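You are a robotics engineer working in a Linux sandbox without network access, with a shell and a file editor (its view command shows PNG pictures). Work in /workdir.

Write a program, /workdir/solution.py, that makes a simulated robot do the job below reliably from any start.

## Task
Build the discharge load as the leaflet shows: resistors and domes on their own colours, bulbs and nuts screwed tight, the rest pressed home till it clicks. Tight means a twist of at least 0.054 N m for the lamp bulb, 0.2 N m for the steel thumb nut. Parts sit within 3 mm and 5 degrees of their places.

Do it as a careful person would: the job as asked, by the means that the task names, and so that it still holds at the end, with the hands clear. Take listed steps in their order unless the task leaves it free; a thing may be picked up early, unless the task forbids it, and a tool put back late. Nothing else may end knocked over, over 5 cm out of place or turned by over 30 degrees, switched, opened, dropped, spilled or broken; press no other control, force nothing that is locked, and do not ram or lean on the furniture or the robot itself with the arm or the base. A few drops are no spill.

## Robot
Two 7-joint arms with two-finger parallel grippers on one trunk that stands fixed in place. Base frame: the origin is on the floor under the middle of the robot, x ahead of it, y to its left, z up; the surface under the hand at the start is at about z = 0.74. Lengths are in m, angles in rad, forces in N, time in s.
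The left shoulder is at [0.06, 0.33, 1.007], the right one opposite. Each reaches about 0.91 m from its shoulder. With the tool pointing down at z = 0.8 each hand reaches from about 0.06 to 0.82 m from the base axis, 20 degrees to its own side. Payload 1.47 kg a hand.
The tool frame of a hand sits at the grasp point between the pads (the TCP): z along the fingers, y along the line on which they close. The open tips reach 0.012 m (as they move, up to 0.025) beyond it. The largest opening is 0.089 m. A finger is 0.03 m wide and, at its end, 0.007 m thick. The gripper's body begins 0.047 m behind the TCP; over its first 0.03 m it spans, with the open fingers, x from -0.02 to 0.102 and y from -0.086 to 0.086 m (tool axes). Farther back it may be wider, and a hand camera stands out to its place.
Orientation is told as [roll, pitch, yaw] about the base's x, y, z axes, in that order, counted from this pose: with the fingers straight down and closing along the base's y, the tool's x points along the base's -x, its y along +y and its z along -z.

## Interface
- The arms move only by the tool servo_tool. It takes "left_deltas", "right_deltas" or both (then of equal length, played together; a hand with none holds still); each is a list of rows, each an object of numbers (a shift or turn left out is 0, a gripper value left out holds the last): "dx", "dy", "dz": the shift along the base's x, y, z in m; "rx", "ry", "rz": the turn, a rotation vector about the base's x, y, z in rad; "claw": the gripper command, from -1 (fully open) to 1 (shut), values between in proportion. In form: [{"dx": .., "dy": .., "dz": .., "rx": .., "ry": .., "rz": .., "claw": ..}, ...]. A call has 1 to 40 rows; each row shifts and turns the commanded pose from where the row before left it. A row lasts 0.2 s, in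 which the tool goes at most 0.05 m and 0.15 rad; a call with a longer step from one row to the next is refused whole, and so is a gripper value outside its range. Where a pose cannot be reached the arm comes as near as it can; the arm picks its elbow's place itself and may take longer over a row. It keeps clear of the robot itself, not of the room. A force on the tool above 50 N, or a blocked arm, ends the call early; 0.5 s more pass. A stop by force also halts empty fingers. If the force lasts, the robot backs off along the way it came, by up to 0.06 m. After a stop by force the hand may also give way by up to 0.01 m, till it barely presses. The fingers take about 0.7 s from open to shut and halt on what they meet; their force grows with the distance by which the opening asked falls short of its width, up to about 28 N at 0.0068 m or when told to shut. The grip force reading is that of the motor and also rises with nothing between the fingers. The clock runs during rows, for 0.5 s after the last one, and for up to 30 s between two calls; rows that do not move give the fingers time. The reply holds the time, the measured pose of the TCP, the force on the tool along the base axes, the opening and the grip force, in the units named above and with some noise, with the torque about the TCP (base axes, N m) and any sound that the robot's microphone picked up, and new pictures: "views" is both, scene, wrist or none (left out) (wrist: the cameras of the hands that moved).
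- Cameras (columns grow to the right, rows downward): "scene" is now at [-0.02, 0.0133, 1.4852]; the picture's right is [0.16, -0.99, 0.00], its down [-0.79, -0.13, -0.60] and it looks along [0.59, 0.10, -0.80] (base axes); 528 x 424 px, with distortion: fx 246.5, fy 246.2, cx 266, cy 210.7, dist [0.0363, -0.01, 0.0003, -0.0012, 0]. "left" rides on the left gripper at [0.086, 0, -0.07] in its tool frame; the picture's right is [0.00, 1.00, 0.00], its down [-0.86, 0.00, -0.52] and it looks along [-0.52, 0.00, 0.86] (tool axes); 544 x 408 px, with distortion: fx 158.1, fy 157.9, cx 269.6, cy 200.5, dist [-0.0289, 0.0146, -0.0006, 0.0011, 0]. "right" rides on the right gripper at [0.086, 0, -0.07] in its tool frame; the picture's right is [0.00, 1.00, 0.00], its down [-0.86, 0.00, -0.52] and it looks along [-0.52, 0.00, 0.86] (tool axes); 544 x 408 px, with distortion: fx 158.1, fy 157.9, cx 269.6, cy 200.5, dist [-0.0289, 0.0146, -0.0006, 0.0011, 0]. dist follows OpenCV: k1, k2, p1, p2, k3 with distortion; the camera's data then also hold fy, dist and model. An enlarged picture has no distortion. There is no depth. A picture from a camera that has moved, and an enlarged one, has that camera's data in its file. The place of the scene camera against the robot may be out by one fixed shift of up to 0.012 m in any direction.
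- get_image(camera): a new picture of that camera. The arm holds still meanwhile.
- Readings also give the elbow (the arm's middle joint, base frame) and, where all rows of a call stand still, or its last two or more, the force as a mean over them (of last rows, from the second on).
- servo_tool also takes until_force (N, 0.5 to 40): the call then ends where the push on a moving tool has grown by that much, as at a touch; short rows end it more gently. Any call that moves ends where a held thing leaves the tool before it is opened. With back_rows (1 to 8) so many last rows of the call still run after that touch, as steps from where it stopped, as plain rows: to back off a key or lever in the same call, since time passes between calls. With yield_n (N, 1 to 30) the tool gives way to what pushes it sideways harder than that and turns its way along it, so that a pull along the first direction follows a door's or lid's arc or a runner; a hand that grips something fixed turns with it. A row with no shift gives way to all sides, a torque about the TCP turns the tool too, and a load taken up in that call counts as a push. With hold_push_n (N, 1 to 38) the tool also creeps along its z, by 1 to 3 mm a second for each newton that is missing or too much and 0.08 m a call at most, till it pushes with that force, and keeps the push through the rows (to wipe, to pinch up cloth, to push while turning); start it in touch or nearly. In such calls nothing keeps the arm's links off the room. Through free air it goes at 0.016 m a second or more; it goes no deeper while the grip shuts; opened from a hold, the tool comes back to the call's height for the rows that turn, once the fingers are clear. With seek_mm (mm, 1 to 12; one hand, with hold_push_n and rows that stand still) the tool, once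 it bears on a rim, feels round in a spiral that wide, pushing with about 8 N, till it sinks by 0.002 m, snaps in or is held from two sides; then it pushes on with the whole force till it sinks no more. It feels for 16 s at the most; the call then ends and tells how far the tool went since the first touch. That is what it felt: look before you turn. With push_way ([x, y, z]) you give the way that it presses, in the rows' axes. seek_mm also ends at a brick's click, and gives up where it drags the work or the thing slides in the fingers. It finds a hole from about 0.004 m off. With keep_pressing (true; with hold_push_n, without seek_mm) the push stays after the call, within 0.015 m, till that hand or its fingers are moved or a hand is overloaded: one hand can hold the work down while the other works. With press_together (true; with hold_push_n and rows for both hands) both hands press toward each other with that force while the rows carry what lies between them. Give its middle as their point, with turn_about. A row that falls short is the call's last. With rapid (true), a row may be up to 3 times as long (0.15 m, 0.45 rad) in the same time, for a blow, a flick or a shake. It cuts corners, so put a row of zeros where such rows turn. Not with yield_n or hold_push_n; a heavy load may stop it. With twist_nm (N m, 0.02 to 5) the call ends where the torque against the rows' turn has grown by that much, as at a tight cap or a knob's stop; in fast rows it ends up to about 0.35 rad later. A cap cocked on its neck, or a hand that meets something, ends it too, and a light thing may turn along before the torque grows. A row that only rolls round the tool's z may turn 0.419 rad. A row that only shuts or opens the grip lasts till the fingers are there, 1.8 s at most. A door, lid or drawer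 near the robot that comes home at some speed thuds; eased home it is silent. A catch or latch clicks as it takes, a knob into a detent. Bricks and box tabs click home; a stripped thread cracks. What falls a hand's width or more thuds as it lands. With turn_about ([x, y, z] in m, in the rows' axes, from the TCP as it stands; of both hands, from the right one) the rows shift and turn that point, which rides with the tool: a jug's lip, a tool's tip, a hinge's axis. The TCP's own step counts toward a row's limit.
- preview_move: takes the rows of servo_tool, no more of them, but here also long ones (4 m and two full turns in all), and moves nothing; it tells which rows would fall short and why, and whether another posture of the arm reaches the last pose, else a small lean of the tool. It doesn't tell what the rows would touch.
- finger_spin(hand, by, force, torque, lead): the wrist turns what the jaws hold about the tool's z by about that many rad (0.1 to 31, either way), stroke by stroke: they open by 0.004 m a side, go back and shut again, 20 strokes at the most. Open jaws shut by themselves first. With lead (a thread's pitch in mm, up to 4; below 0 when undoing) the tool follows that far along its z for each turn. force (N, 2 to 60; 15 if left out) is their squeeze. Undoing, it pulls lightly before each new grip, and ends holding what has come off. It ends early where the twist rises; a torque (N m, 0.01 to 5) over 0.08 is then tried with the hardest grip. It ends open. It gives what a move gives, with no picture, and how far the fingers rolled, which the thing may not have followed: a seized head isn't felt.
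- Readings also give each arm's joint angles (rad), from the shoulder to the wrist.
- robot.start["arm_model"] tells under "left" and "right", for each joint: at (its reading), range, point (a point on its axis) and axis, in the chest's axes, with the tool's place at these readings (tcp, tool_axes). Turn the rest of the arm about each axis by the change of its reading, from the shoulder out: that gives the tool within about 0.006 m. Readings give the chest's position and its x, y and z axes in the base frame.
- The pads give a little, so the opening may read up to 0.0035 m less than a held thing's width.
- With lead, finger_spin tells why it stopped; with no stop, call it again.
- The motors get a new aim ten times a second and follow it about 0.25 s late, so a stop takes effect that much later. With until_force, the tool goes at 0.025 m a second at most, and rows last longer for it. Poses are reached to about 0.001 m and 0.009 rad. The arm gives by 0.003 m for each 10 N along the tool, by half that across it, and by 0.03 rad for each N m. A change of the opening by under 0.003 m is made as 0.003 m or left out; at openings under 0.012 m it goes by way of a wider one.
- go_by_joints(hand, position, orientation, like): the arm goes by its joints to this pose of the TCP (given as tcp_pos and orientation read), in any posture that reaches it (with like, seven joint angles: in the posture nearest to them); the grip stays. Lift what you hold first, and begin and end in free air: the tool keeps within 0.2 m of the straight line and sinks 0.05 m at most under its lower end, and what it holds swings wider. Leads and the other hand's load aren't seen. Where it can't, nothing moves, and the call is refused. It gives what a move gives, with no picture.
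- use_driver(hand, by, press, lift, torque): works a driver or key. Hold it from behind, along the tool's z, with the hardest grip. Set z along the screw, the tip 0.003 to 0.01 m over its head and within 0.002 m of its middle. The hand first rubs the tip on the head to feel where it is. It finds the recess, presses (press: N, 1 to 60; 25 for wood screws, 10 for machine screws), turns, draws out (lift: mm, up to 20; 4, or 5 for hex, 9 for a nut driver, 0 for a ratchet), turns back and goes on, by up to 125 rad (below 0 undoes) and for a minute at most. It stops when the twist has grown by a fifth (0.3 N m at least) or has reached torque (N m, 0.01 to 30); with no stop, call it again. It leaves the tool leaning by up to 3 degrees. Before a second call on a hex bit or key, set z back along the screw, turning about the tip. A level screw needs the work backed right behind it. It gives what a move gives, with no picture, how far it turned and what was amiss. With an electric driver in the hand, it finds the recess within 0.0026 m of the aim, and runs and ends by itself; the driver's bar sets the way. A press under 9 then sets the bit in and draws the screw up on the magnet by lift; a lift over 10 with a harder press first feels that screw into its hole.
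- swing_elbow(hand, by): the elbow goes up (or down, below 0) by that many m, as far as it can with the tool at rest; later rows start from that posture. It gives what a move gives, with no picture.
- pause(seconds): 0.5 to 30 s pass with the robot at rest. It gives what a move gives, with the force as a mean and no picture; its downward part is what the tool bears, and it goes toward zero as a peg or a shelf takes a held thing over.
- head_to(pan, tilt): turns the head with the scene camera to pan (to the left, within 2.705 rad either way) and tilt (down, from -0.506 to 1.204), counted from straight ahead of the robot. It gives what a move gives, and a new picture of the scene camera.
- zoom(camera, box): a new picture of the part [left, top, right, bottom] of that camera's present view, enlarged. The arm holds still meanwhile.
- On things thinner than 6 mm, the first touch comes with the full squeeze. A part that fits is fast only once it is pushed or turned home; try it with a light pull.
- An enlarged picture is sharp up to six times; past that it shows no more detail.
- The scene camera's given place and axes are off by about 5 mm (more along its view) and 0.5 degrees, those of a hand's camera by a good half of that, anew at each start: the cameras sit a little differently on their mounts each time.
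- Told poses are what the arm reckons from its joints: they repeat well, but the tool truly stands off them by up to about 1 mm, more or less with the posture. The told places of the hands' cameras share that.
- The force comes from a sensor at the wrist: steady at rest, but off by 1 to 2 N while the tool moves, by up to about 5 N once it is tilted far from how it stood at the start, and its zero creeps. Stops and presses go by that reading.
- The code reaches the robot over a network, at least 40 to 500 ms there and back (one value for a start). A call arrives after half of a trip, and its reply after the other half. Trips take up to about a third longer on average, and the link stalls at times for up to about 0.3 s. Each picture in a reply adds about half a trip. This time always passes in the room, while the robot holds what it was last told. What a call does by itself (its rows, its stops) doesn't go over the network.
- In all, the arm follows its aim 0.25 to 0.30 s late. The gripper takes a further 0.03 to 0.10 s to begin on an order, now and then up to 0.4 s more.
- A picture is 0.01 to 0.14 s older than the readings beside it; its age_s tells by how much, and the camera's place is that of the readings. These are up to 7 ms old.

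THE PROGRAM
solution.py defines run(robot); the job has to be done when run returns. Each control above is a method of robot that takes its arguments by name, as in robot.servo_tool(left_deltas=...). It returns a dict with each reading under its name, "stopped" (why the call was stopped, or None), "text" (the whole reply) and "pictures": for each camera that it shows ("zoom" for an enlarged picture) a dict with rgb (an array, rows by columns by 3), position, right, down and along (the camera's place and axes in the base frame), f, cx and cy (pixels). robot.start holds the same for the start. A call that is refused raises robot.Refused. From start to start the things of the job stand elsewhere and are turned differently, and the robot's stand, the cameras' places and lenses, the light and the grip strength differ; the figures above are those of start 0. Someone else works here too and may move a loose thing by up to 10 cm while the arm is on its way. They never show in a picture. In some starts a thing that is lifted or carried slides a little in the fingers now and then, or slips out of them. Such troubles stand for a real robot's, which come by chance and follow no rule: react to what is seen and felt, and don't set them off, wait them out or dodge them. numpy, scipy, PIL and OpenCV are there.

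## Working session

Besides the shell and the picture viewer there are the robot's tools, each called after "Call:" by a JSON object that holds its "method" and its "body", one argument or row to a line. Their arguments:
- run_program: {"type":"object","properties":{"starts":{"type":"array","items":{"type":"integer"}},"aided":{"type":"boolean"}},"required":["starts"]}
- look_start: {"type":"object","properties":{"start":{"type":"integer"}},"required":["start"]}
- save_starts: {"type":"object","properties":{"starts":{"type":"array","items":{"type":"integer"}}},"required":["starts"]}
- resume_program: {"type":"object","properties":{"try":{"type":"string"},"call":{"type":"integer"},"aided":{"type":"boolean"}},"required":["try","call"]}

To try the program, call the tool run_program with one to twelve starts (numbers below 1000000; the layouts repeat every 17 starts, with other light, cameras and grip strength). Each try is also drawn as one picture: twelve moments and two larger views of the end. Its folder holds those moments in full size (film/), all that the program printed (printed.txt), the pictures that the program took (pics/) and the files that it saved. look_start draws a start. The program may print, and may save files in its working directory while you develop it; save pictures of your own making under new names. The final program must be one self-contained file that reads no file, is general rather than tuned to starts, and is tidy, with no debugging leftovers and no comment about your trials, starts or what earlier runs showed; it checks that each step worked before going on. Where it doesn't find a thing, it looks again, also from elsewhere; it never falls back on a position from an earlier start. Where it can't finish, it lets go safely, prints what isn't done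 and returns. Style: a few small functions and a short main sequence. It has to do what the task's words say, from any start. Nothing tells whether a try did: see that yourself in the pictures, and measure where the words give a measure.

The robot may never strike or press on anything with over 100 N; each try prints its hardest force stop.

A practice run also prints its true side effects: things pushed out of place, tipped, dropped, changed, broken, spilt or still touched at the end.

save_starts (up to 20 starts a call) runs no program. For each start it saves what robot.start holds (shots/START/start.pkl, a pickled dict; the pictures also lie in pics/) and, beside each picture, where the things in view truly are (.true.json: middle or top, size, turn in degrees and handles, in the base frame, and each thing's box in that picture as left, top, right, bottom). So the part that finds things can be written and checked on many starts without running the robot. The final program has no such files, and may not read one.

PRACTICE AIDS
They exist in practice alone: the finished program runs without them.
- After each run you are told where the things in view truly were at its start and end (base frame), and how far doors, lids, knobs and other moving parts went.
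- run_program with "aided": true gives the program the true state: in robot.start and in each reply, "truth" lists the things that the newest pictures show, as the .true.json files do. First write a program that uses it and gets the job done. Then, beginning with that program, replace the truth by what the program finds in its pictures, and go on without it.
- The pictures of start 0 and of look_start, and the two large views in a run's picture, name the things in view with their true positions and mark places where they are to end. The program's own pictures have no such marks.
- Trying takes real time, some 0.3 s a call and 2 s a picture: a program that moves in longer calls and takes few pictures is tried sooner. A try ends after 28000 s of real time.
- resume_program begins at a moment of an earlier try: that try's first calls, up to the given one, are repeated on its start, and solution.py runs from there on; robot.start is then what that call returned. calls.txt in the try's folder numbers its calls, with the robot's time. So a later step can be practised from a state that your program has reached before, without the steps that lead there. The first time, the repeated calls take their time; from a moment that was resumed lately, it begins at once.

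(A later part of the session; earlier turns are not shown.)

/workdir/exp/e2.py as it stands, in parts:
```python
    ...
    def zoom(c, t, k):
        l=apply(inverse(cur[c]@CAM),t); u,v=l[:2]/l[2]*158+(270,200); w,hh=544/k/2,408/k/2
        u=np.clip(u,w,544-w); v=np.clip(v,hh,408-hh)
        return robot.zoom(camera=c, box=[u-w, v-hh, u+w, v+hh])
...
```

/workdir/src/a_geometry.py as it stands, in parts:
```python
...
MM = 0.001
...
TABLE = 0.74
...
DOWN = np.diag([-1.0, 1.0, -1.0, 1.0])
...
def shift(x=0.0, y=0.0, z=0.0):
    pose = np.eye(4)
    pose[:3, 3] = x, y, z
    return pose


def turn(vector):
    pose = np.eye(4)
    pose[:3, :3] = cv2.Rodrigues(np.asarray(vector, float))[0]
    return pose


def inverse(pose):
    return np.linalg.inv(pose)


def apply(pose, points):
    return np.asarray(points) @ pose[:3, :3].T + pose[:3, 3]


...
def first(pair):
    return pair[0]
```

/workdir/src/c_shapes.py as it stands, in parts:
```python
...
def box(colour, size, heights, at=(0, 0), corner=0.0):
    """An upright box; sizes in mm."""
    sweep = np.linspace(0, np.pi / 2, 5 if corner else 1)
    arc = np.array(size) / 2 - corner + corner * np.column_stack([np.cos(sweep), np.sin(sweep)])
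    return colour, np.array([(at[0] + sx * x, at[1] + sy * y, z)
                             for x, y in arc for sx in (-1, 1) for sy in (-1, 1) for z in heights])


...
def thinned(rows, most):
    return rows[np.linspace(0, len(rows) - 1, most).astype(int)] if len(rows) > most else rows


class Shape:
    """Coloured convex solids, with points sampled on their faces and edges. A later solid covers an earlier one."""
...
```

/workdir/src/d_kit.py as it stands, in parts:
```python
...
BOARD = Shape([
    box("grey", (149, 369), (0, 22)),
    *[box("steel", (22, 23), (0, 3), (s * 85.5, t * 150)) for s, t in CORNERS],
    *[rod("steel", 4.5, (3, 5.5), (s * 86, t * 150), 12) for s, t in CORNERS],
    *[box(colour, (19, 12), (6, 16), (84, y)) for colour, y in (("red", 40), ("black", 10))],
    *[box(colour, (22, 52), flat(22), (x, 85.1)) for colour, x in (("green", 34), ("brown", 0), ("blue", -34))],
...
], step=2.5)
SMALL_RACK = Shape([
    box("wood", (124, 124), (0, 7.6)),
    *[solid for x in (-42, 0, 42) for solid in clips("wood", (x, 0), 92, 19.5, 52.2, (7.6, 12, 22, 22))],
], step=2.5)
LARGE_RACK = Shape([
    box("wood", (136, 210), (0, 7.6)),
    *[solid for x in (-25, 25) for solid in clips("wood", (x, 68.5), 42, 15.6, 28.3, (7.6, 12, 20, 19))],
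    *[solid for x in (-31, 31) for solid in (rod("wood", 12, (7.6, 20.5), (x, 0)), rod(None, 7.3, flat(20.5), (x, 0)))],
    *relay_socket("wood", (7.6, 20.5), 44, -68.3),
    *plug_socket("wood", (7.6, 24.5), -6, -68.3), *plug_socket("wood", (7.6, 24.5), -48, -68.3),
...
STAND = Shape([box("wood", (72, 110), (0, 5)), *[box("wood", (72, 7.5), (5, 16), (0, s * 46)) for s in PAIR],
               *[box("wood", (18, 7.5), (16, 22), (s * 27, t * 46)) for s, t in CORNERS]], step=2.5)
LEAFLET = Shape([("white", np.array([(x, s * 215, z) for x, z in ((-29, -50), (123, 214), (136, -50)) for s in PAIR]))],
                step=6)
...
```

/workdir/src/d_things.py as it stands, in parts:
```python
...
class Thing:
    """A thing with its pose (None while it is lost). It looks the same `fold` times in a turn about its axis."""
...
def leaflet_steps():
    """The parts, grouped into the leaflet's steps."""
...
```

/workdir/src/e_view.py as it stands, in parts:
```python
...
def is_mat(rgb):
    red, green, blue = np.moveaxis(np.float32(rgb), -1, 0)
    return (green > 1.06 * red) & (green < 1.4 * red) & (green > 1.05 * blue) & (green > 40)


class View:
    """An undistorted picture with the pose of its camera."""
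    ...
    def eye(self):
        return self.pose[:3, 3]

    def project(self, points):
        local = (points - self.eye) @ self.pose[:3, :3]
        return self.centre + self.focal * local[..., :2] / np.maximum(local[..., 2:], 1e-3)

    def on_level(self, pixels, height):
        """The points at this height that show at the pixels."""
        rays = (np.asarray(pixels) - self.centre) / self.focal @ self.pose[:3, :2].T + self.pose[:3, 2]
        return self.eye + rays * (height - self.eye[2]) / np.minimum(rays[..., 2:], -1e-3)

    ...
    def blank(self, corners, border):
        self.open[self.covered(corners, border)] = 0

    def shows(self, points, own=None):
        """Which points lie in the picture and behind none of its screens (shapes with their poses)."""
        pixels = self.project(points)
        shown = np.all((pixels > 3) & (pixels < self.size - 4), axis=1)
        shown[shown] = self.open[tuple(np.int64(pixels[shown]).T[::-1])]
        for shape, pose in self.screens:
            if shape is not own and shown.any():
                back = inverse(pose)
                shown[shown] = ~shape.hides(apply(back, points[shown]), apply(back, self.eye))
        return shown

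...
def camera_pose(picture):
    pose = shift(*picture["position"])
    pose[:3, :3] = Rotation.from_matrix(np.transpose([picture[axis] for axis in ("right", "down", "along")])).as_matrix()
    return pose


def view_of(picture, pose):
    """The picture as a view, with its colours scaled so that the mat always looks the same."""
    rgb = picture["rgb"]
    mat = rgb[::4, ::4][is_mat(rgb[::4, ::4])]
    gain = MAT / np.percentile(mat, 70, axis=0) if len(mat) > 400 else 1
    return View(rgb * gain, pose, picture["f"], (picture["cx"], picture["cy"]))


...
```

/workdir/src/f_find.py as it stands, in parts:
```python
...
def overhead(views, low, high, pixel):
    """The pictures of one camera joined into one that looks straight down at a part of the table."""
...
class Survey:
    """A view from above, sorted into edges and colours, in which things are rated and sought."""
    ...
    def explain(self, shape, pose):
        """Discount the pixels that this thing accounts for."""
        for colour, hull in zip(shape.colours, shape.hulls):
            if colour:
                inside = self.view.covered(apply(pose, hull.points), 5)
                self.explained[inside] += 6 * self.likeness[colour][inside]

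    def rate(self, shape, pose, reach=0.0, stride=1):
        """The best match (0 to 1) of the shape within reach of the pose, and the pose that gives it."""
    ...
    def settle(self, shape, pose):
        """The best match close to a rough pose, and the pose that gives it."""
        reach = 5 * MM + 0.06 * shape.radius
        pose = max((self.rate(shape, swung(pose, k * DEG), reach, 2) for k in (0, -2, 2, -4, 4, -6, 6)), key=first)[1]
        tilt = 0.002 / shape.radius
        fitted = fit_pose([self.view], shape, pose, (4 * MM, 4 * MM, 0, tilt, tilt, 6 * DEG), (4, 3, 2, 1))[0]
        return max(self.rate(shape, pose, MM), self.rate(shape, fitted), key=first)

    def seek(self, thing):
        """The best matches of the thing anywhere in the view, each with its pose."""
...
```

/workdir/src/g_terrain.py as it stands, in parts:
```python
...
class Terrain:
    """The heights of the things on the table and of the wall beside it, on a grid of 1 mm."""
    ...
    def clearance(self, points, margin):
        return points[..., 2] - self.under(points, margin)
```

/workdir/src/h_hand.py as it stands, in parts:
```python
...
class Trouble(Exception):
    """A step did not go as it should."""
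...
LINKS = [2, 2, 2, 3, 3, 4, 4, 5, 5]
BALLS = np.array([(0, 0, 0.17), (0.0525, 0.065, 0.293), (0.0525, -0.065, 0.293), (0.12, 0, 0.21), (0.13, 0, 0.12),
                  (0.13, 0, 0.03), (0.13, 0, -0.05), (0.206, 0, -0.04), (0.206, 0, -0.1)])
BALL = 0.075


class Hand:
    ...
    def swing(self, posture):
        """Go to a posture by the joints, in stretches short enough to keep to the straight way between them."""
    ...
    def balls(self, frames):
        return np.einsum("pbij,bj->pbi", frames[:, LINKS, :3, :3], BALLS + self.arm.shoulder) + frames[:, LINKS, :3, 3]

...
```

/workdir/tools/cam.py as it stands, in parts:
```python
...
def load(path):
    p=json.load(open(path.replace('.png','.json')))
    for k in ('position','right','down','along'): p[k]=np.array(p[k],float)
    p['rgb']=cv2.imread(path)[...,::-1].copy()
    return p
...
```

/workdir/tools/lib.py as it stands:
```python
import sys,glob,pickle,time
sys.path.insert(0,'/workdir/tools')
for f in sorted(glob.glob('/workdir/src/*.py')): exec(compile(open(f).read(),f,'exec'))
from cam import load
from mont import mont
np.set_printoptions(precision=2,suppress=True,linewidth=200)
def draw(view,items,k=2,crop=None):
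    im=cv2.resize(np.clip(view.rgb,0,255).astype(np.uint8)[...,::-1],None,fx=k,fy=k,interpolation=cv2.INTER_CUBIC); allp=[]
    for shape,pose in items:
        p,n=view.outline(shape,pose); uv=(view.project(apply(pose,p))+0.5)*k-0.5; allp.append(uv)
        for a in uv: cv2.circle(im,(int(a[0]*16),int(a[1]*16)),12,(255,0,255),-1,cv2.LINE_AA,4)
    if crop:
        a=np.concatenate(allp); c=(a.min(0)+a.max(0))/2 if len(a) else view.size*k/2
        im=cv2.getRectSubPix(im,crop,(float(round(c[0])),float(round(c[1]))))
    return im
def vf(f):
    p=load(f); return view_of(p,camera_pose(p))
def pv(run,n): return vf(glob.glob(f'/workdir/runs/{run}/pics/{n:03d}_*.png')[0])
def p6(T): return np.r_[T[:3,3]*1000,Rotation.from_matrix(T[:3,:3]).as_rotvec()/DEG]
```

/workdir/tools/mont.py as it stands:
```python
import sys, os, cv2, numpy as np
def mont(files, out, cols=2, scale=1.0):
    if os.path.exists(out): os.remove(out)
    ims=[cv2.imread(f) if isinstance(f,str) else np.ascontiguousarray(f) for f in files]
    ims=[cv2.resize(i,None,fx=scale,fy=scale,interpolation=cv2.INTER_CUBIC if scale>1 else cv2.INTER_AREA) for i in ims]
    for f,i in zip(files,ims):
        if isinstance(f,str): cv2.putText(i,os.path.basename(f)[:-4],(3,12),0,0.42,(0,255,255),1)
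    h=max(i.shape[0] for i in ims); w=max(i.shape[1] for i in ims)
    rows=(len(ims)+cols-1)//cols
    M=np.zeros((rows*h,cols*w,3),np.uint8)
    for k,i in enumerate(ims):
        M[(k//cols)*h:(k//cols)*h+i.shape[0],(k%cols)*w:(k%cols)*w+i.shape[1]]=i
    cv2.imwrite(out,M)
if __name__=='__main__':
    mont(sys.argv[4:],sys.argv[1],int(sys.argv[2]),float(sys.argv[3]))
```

```bash
cd /workdir; python - <<'E'
s=open('/workdir/src/h_hand.py').read()
old=s[s.index('BALLS = '):s.index('BALL = ')]
s=s.replace(old,'''BALLS = np.array([(0, 0, 170), (52, 60, 293), (52, -60, 293), (-15, 0, 376), (-25, 0, 466), (-25, 0, 556), (-25, 0, 636),
                  (-101, 0, 626), (-101, 0, 686)]) * MM
''')
s=s.replace('''        return np.einsum("pbij,bj->pbi", frames[:, LINKS, :3, :3], BALLS + self.arm.shoulder) + frames[:, LINKS, :3, 3]''','''        links = frames[:, LINKS, :3]
        return np.einsum("pbij,bj->pbi", links[..., :3], BALLS + self.arm.shoulder) + links[..., 3]''')
s=s.replace('BALL = 0.075\n','')
open('/workdir/src/h_hand.py','w').write(s)
E
cat > src/i_bench.py <<'E'


# ---------------------------------------------------------------- the workplace: what is where, and moving about in it

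OUTWARD = turn(Z * np.pi) @ DOWN
PARKED = {"left": shift(0.3, 0.33, 1.25) @ OUTWARD, "right": shift(0.3, -0.4, 1.25) @ OUTWARD}
SURE, LIKELY = 0.5, 0.2


class Bench:
    def __init__(self, robot):
        self.robot, self.steps = robot, leaflet_steps()
        self.hands = [Hand(robot, "left"), Hand(robot, "right")]
        self.board, self.leaflet = Thing("board", BOARD), Thing("leaflet", LEAFLET)
        self.parts = [part for step in self.steps for part in step]
        self.things = [self.board, self.leaflet, Thing("large rack", LARGE_RACK), Thing("small rack", SMALL_RACK, 2),
                       *self.parts, Thing("stand", STAND, 2)]
        self.mat, self.scene_correction = np.array([(0.2, -0.8), (1.05, 0.85)]), np.eye(4)

    def terrain(self, without=None):
        return Terrain([thing for thing in self.things if thing.pose is not None and thing is not without], self.mat[1, 1])

    # Moving

    def room(self, hand, postures, terrain, skin=None):
        """How far the arm (and the given points on its hand) keeps from all else, less a safety margin."""
        frames = hand.arm.frames(postures)
        balls, other = hand.balls(frames), self.hands[hand is self.hands[0]]
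        others = np.vstack([other.balls(other.arm.frames([other.posture]))[0], other.arm.shoulder,
                            apply(other.pose, [(0, 0, -0.02), (0.03, 0, -0.1)])])
        tools = frames[:, 6] @ hand.arm.tool
        own = np.concatenate([balls, tools[:, None, :3, 3]], axis=1)
        room = [terrain.clearance(balls[:, 3:], 60) - 0.06, self.mat[1, 1] - 0.095 - balls[..., 1],
                np.linalg.norm(own[:, :, None] - others, axis=3).min(2) - 0.18, own[:, 5:, 0] - 0.12]
        if skin is not None:
            room.append(terrain.clearance(skin @ tools[:, :3, :3].transpose(0, 2, 1) + tools[:, None, :3, 3], 20) - 0.025)
        return np.hstack(room).min(1)

    def posture_for(self, hand, pose, terrain, near=None):
        """The easiest free posture for a pose, or the one closest to a given posture, and its cost."""
        postures = hand.arm.postures(pose, margin=0.1)
        if not len(postures):
            return np.inf, None
        slack = np.minimum(postures - hand.arm.limits[:, 0], hand.arm.limits[:, 1] - postures)
        costs = postures ** 2 @ (0.15, 0, 0.4, 0, 0.05, 0, 0.01) + np.exp(-slack / 0.2).sum(1) * 3
        if near is not None:
            costs = np.abs(postures - near).max(1)
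        postures, costs = postures[np.argsort(costs)[:40]], np.sort(costs)[:40]
        room = self.room(hand, postures, terrain)
        costs = np.where(room > 0, costs + 0.3 * np.exp(-np.abs(room) / 0.02), np.inf)
        return costs.min(), postures[costs.argmin()]

    def routes(self, hand, goal, terrain):
        """Free ways through joint space from the present posture to a goal, the most direct first."""
        skin, chance = hand.skin(), np.random.default_rng(0)
        least = min(self.room(hand, [hand.posture, goal], terrain, skin).min(), 0) - MM
        for spread in np.linspace(0, 0.8, 400):
            shares = np.array([[0.4 * chance.random()], [1 - 0.4 * chance.random()]])
            detour = hand.posture + shares * (goal - hand.posture) + chance.normal(0, spread, 7)
            stops = [*np.clip(detour, *(hand.arm.limits + (0.1, -0.1)).T), goal] if spread else [goal]
            path = [np.linspace(a, b, int(np.abs(b - a).max() / 0.04) + 2) for a, b in zip([hand.posture, *stops], stops)]
            if self.room(hand, np.vstack(path), terrain, skin).min() > least:
                yield stops

    def travel(self, hand, pose, near=None):
        terrain = self.terrain()
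        cost, goal = self.posture_for(hand, pose, terrain, near)
        for _ in range(3 if cost < np.inf else 0):
            begun = hand.posture
            for stops in itertools.islice(self.routes(hand, goal, terrain), 5):
                try:
                    for stop in stops:
                        hand.swing(stop)
                    return
                except self.robot.Refused:
                    if hand.posture is not begun:
                        break
        raise Trouble(f"the {hand.name} arm has no free way")

    def park(self, hand):
        if np.linalg.norm(hand.pose - PARKED[hand.name]) > 0.05:
            self.travel(hand, PARKED[hand.name])

    # Looking

    def overview(self):
        """The whole mat from the head camera, joined from enlarged pictures, with both arms out of the way."""
        for hand in self.hands:
            self.park(hand)
        wide = self.robot.head_to(pan=0, tilt=0.9)["pictures"]["scene"]
        size, views = np.array(wide["rgb"].shape[1::-1]), []
        half = 0.27 * wide["f"] * size / size[0]
        for offset in [(u, -0.14) for u in (-0.5, 0, 0.5)] + [(u, 0.23) for u in (-0.72, -0.24, 0.24, 0.72)]:
            middle = np.clip((wide["cx"], wide["cy"]) + np.multiply(offset, wide["f"]), half + 1, size - half - 1)
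            picture = self.robot.zoom(camera="scene", box=np.r_[middle - half, middle + half].tolist())["pictures"]["zoom"]
            views.append(view_of(picture, camera_pose(picture) @ self.scene_correction))
        return views

    def find_fixtures(self, views):
        """The mat, whose left edge lies against the wall, and the board and the leaflet on it."""
        view = overhead(views, *self.mat, 2 * MM)
        mat = cv2.erode(is_mat(view.rgb) * view.open, np.ones((5, 5)))
        columns = np.flatnonzero(mat.mean(0) > 0.2)
        self.mat[:, 1] = view.on_level([(columns[-1] + 2, 0), (columns[0] - 2, 0)], TABLE)[:, 1]
        survey = Survey(overhead(views, *self.mat, MM))
        for thing in (self.board, self.leaflet):
            score, thing.pose = max(survey.seek(thing), key=first, default=(0, None))
            if score < 0.1:
                raise Trouble(f"the {thing.name} is not to be seen")
            thing.fixed = True
            survey.explain(thing.shape, thing.pose)

    def take_stock(self, views, low, high, pixel):
        """Bring up to date where the loose things in a part of the table are."""
        view = overhead(views, np.maximum(low, self.mat[0]), np.minimum(high, self.mat[1]), pixel)
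        corners = apply(self.leaflet.pose, LEAFLET.edges[:, :3])
        view.blank(corners[corners[:, 2] < (TABLE + 3 * view.eye[2]) / 4], 5)
        view.screens = [(PLINTH, self.board.pose)]
        survey, doubtful = Survey(view), {}
        for thing in self.things:
            if any(hand.load is thing for hand in self.hands):
                continue
            if thing.pose is None:
                doubtful[thing] = []
            elif not thing.fixed and view.frames(thing.shape, thing.pose):
                score, pose = survey.settle(thing.shape, thing.pose)
                if score > SURE:
                    thing.pose = pose
                else:
                    doubtful[thing], thing.pose = [(1.3, pose)], None
            if thing.pose is not None:
                survey.explain(thing.shape, thing.pose)
        for thing, matches in doubtful.items():
            matches += [(1, pose) for score, pose in survey.seek(thing) if score > LIKELY]
        while doubtful:
            score, thing, pose = max(((favour * survey.rate(thing.shape, pose)[0], thing, pose) for thing, matches
                                      in doubtful.items() for favour, pose in matches), key=first, default=(0, 0, 0))
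            if score < LIKELY:
                break
            thing.pose, thing.score = pose, score
            survey.explain(thing.shape, pose)
            del doubtful[thing]
        return view
E
python - <<'E'
s=open('/workdir/src/d_kit.py').read()
s=s.replace('SMALL_RACK =','PLINTH = Shape([box("grey", (147, 367), (0, 21))], step=20)\nSMALL_RACK =')
open('/workdir/src/d_kit.py','w').write(s)
s=open('/workdir/src/e_view.py').read()
old=s[s.index('    def shows(self'):s.index('        for shape, pose in self.screens')]
s=s.replace(old,'''    def holds(self, points):
        """Which points lie in the open part of the picture."""
        pixels = self.project(points)
        inside = np.all((pixels > 3) & (pixels < self.size - 4), axis=1)
        inside[inside] = self.open[tuple(np.int64(pixels[inside]).T[::-1])]
        return inside

    def frames(self, shape, pose):
        return self.holds(apply(pose, thinned(shape.faces[:, :3], 200))).mean() > 0.7

    def shows(self, points, own=None):
        """Which points lie in the picture and behind none of its screens (shapes with their poses)."""
        shown = self.holds(points)
''')
open('/workdir/src/e_view.py','w').write(s)
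E
cat > tmp/det.py <<'E'
exec(open('/workdir/tools/lib.py').read())
import json
def runs(): return [(i,f'004_start{i}' if i<9 else f'007_start{i+17}') for i in range(17)]
sel=[int(a) for a in sys.argv[1:]]
for i,run in runs():
    if sel and i not in sel: continue
    class R: start=pickle.load(open(f'/workdir/shots/{i}/start.pkl','rb'))
    b=Bench(R); t0=time.time(); views=[vf(f) for f in sorted(glob.glob(f'/workdir/runs/{run}/pics/*_zoom.png'))]
    b.find_fixtures(views); t1=time.time(); v=b.take_stock(views,*b.mat,MM)
    tr=json.load(open(f'/workdir/shots/{i}/pics/000_scene.true.json'))['things']; out=[]
    for th in b.things[2:]:
        if th.pose is None: out.append(f'{th.name}:NONE'); continue
        w=th.name.split()
        d=min([np.linalg.norm(np.array(t['centre'][:2])-th.pose[:2,3]) for t in tr if t['name'].endswith(w[-1]) and w[0] in t['name']] or [0])
        if d>0.052 or th.score<0.45: out.append(f"{th.name}:{th.score:.2f}"+(f'(!!{d*1000:.0f})' if d>0.052 else ''))
    print(i,f'{t1-t0:.1f}s {time.time()-t1:.0f}s',b.mat[:,1],p6(inverse(b.board.pose)@b.leaflet.pose)[[0,1,5]],' '.join(out),flush=True)
    v.rgb[v.open==0]*=0.5; v.open[:]=1; v.screens=[]
    cv2.imwrite(f'/workdir/tmp/det{i}.png',draw(v,[(t.shape,t.pose) for t in b.things if t.pose is not None],1))
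    pickle.dump((b.mat,[t.pose for t in b.things]),open(f'/workdir/tmp/lay{i}.pkl','wb'))
E
export OMP_NUM_THREADS=1; (python tmp/det.py 0 1 2 3 4 5 6 7 8 & python tmp/det.py 9 10 11 12 13 14 15 16; wait) 2>&1 | sort -n
```

```text
0 4.1s 8s [-0.47  0.75] [230.65 -35.04   2.11] brown resistor:NONE blue resistor:NONE bulb:NONE bulb:NONE fuse:0.38(!!442) fuse:0.31(!!75) relay:0.40 thumb nut:NONE thumb nut:NONE stand:NONE
1 3.9s 8s [-0.61  0.6 ] [ 440.3  -405.97    0.15] green resistor:NONE brown resistor:NONE blue resistor:0.26(!!416) bulb:0.34(!!237) bulb:0.32(!!100) fuse:0.36(!!210) fuse:0.33(!!628) thumb nut:NONE thumb nut:NONE fan guard:0.22(!!532) stand:NONE
2 4.1s 8s [-0.67  0.55] [182.35  21.4    0.31] green resistor:NONE brown resistor:0.22(!!312) blue resistor:NONE bulb:0.22(!!132) fuse:0.27(!!138) fuse:NONE thumb nut:0.20(!!641) thumb nut:NONE stand:NONE
3 4.0s 8s [-0.63  0.6 ] [237.71 -13.67   2.  ] brown resistor:0.21(!!255) blue resistor:NONE bulb:0.74(!!509) bulb:0.21(!!519) fuse:0.51(!!229) fuse:0.39(!!229) thumb nut:NONE thumb nut:NONE fan guard:NONE stand:NONE
4 3.9s 8s [-0.56  0.64] [227.52  63.96  -0.48] green resistor:NONE brown resistor:NONE blue resistor:NONE bulb:NONE bulb:NONE fuse:0.39(!!249) fuse:0.24(!!290) thumb nut:NONE thumb nut:NONE stand:NONE
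5 4.1s 8s [-0.51  0.68] [ 546.18 -385.49 -179.29] green resistor:NONE brown resistor:NONE blue resistor:0.26(!!550) bulb:0.36(!!361) bulb:0.28(!!416) fuse:0.23(!!148) fuse:0.21(!!309) thumb nut:NONE thumb nut:NONE fan guard:0.25(!!430) stand:NONE
6 4.1s 8s [-0.62  0.59] [198.12 -95.87   0.  ] green resistor:NONE brown resistor:0.24(!!361) blue resistor:NONE bulb:0.77(!!730) bulb:0.28(!!729) fuse:0.34(!!98) fuse:0.33(!!90) thumb nut:NONE thumb nut:NONE fan guard:NONE stand:NONE
7 3.8s 8s [-0.57  0.65] [224.91 -32.47  -2.  ] green resistor:NONE brown resistor:0.22(!!384) blue resistor:NONE bulb:NONE fuse:0.26(!!308) fuse:NONE thumb nut:0.23(!!431) thumb nut:NONE stand:NONE
8 3.7s 8s [-0.58  0.64] [226.65  86.56   0.  ] green resistor:NONE brown resistor:0.23(!!250) blue resistor:NONE fuse:NONE fuse:NONE thumb nut:0.36(!!792) thumb nut:0.23(!!855) stand:NONE
9 4.0s 8s [-0.56  0.68] [234.14  83.27  -2.75] green resistor:NONE brown resistor:NONE blue resistor:NONE fuse:NONE fuse:NONE thumb nut:NONE thumb nut:NONE stand:NONE
10 3.9s 8s [-0.7   0.49] [ 433.73 -446.65   -1.  ] green resistor:NONE brown resistor:0.22(!!98) blue resistor:0.27(!!399) bulb:0.28(!!230) bulb:0.28(!!177) fuse:0.33(!!126) fuse:0.31(!!226) thumb nut:NONE thumb nut:NONE fan guard:0.25(!!471) stand:NONE
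11 3.7s 8s [-0.5  0.7] [192.67  40.94  -2.08] brown resistor:0.23(!!242) bulb:0.77(!!774) bulb:NONE fuse:0.37(!!212) fuse:0.37(!!381) thumb nut:NONE thumb nut:NONE fan guard:NONE stand:NONE
12 3.5s 8s [-0.58  0.65] [198.67  -5.54  -2.  ] green resistor:NONE brown resistor:NONE blue resistor:NONE fuse:NONE fuse:NONE thumb nut:0.29(!!379) thumb nut:0.27(!!400) stand:NONE
13 3.4s 7s [-0.58  0.63] [234.91  46.06  -1.57] green resistor:NONE brown resistor:0.24(!!234) blue resistor:NONE bulb:0.20(!!508) bulb:NONE fuse:0.80(!!412) fuse:0.36(!!237) relay:0.33 thumb nut:NONE thumb nut:NONE fan guard:NONE stand:NONE
14 3.5s 8s [-0.61  0.61] [222.23  38.87  -3.68] green resistor:NONE brown resistor:NONE blue resistor:NONE bulb:NONE fuse:0.28(!!319) fuse:NONE thumb nut:0.21(!!334) thumb nut:0.20(!!346) stand:NONE
15 3.5s 7s [-0.61  0.6 ] [212.15 103.78   1.54] green resistor:NONE brown resistor:NONE blue resistor:NONE bulb:NONE bulb:NONE fuse:0.40(!!418) fuse:0.34(!!243) thumb nut:0.29(!!722) thumb nut:0.23(!!331) stand:NONE
16 3.6s 8s [-0.48  0.73] [184.43 -77.87   1.78] brown resistor:0.23(!!218) fuse:NONE fuse:NONE link plug:0.31 thumb nut:NONE thumb nut:NONE stand:NONE
```

View /workdir/tmp/det4.png

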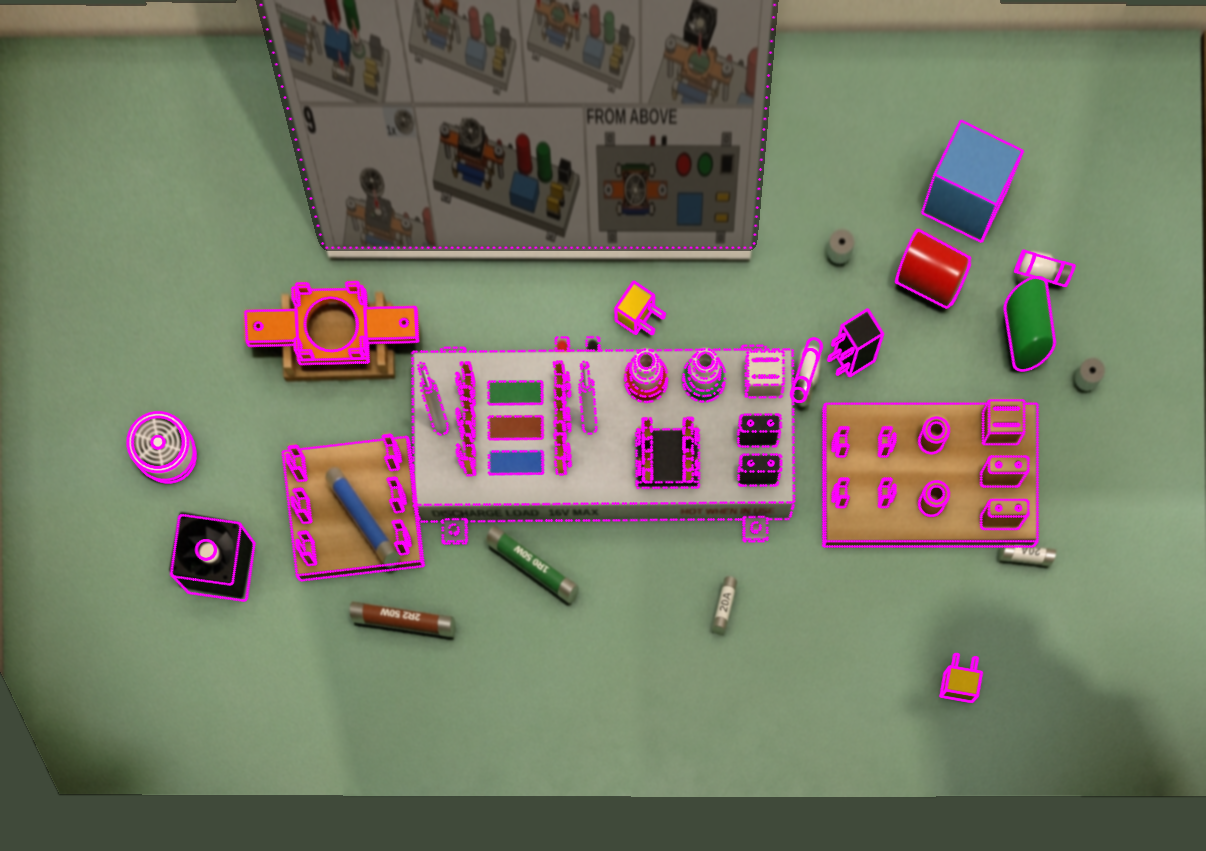

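```bash
cd /workdir; python - <<'E'
s=open('/workdir/src/i_bench.py').read()
old=s[s.index('        view = overhead(views, *self.mat, 2 * MM)'):s.index('    def take_stock')]
s=s.replace(old,'''        view = overhead(views, *AREA, 2 * MM)
        mat = cv2.morphologyEx(is_mat(view.rgb) * view.open, cv2.MORPH_OPEN, np.ones((7, 7)))
        columns, rows = (np.flatnonzero(mat.mean(axis) > 0.2) for axis in (0, 1))
        self.mat = view.on_level([(columns[-1], rows[-1]), (columns[0], rows[0] + 8)], TABLE)[:, :2]
        silhouettes = View(np.where(mat[..., None], MAT, PALETTE["white"][0]), view.pose, view.focal, view.centre)
        for thing, seen in ((self.board, views), (self.leaflet, [silhouettes])):
            score, thing.pose = max(Survey(overhead(seen, *self.mat, 1.5 * MM)).seek(thing), key=first, default=(0, None))
            if score < LIKELY:
                raise Trouble(f"the {thing.name} is not to be seen")
            thing.fixed, thing.score = True, score

''')
s=s.replace("SURE, LIKELY = 0.5, 0.2","AREA = np.array([(0.2, -0.8), (1.05, 0.85)])\nSURE, LIKELY = 0.5, 0.2").replace("np.array([(0.2, -0.8), (1.05, 0.85)]), np.eye(4)","AREA, np.eye(4)")
s=s.replace('''        for thing, matches in doubtful.items():
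            matches += [(1, pose) for score, pose in survey.seek(thing) if score > LIKELY]
''','''        for thing in sorted(doubtful, key=lambda thing: -thing.shape.girth * thing.shape.radius):
            matches = survey.seek(thing)
            doubtful[thing] += [(1, pose) for score, pose in matches if score > LIKELY]
            score, pose = max(matches, key=first, default=(0, None))
            if score > SURE:
                accept(thing, pose, score)
''').replace('''            thing.pose, thing.score = pose, score
            survey.explain(thing.shape, pose)
            del doubtful[thing]
''','''            accept(thing, pose, score)
''').replace('''        survey, doubtful = Survey(view), {}
''','''        survey, doubtful = Survey(view), {}

        def accept(thing, pose, score):
            thing.pose, thing.score = pose, score
            survey.explain(thing.shape, pose)
            del doubtful[thing]

''')
open('/workdir/src/i_bench.py','w').write(s)
E
sed -i 's/for th in b.things\[2:\]/for th in b.things/' tmp/det.py
export OMP_NUM_THREADS=1; (python tmp/det.py 0 1 2 3 4 5 6 7 8 & python tmp/det.py 9 10 11 12 13 14 15 16; wait) 2>&1 | sort -n
```

```text
0 3.4s 6s [-0.47  0.75] [228.91 -34.33   2.14] relay:0.41 stand:NONE
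1 3.4s 6s [-0.61  0.6 ] [190.08  57.65  -1.84] fuse:0.36 stand:NONE
2 3.3s 6s [-0.67  0.55] [179.6   19.63   0.61] stand:0.20
3 3.5s 6s [-0.63  0.6 ] [235.52 -16.2    0.65] fuse:0.35 fuse:0.27 stand:NONE
4 3.3s 6s [-0.56  0.64] [216.51  63.78  -0.45] fuse:0.42 stand:NONE
5 3.2s 6s [-0.51  0.68] [211.05  42.63   6.68] stand:NONE
6 3.4s 6s [-0.62  0.59] [194.46 -95.47   0.48] stand:NONE
7 3.3s 6s [-0.57  0.65] [220.38 -31.95  -2.02] fuse:0.29 stand:NONE
8 3.3s 6s [-0.58  0.64] [224.25  83.77   0.  ] stand:NONE
9 3.3s 6s [-0.56  0.68] [231.5   76.83  -2.99] fuse:0.44 fuse:0.36 stand:NONE
10 3.2s 6s [-0.7   0.49] [210.32  35.28  -0.15] green resistor:0.37 fuse:0.43 fuse:0.39 stand:NONE
11 3.1s 6s [-0.5  0.7] [191.47  37.07  -2.06] stand:NONE
12 3.2s 6s [-0.58  0.65] [197.39  -5.83  -2.  ] stand:NONE
13 3.1s 6s [-0.58  0.63] [233.25  45.96  -1.59] fuse:0.33 relay:0.33 stand:NONE
14 3.2s 6s [-0.61  0.61] [221.66  38.22  -3.24] stand:NONE
15 3.1s 6s [-0.61  0.6 ] [210.33 103.35   2.49] fuse:0.41 stand:NONE
16 3.2s 5s [-0.48  0.73] [181.28 -75.22   1.05] link plug:0.32 stand:0.21
```

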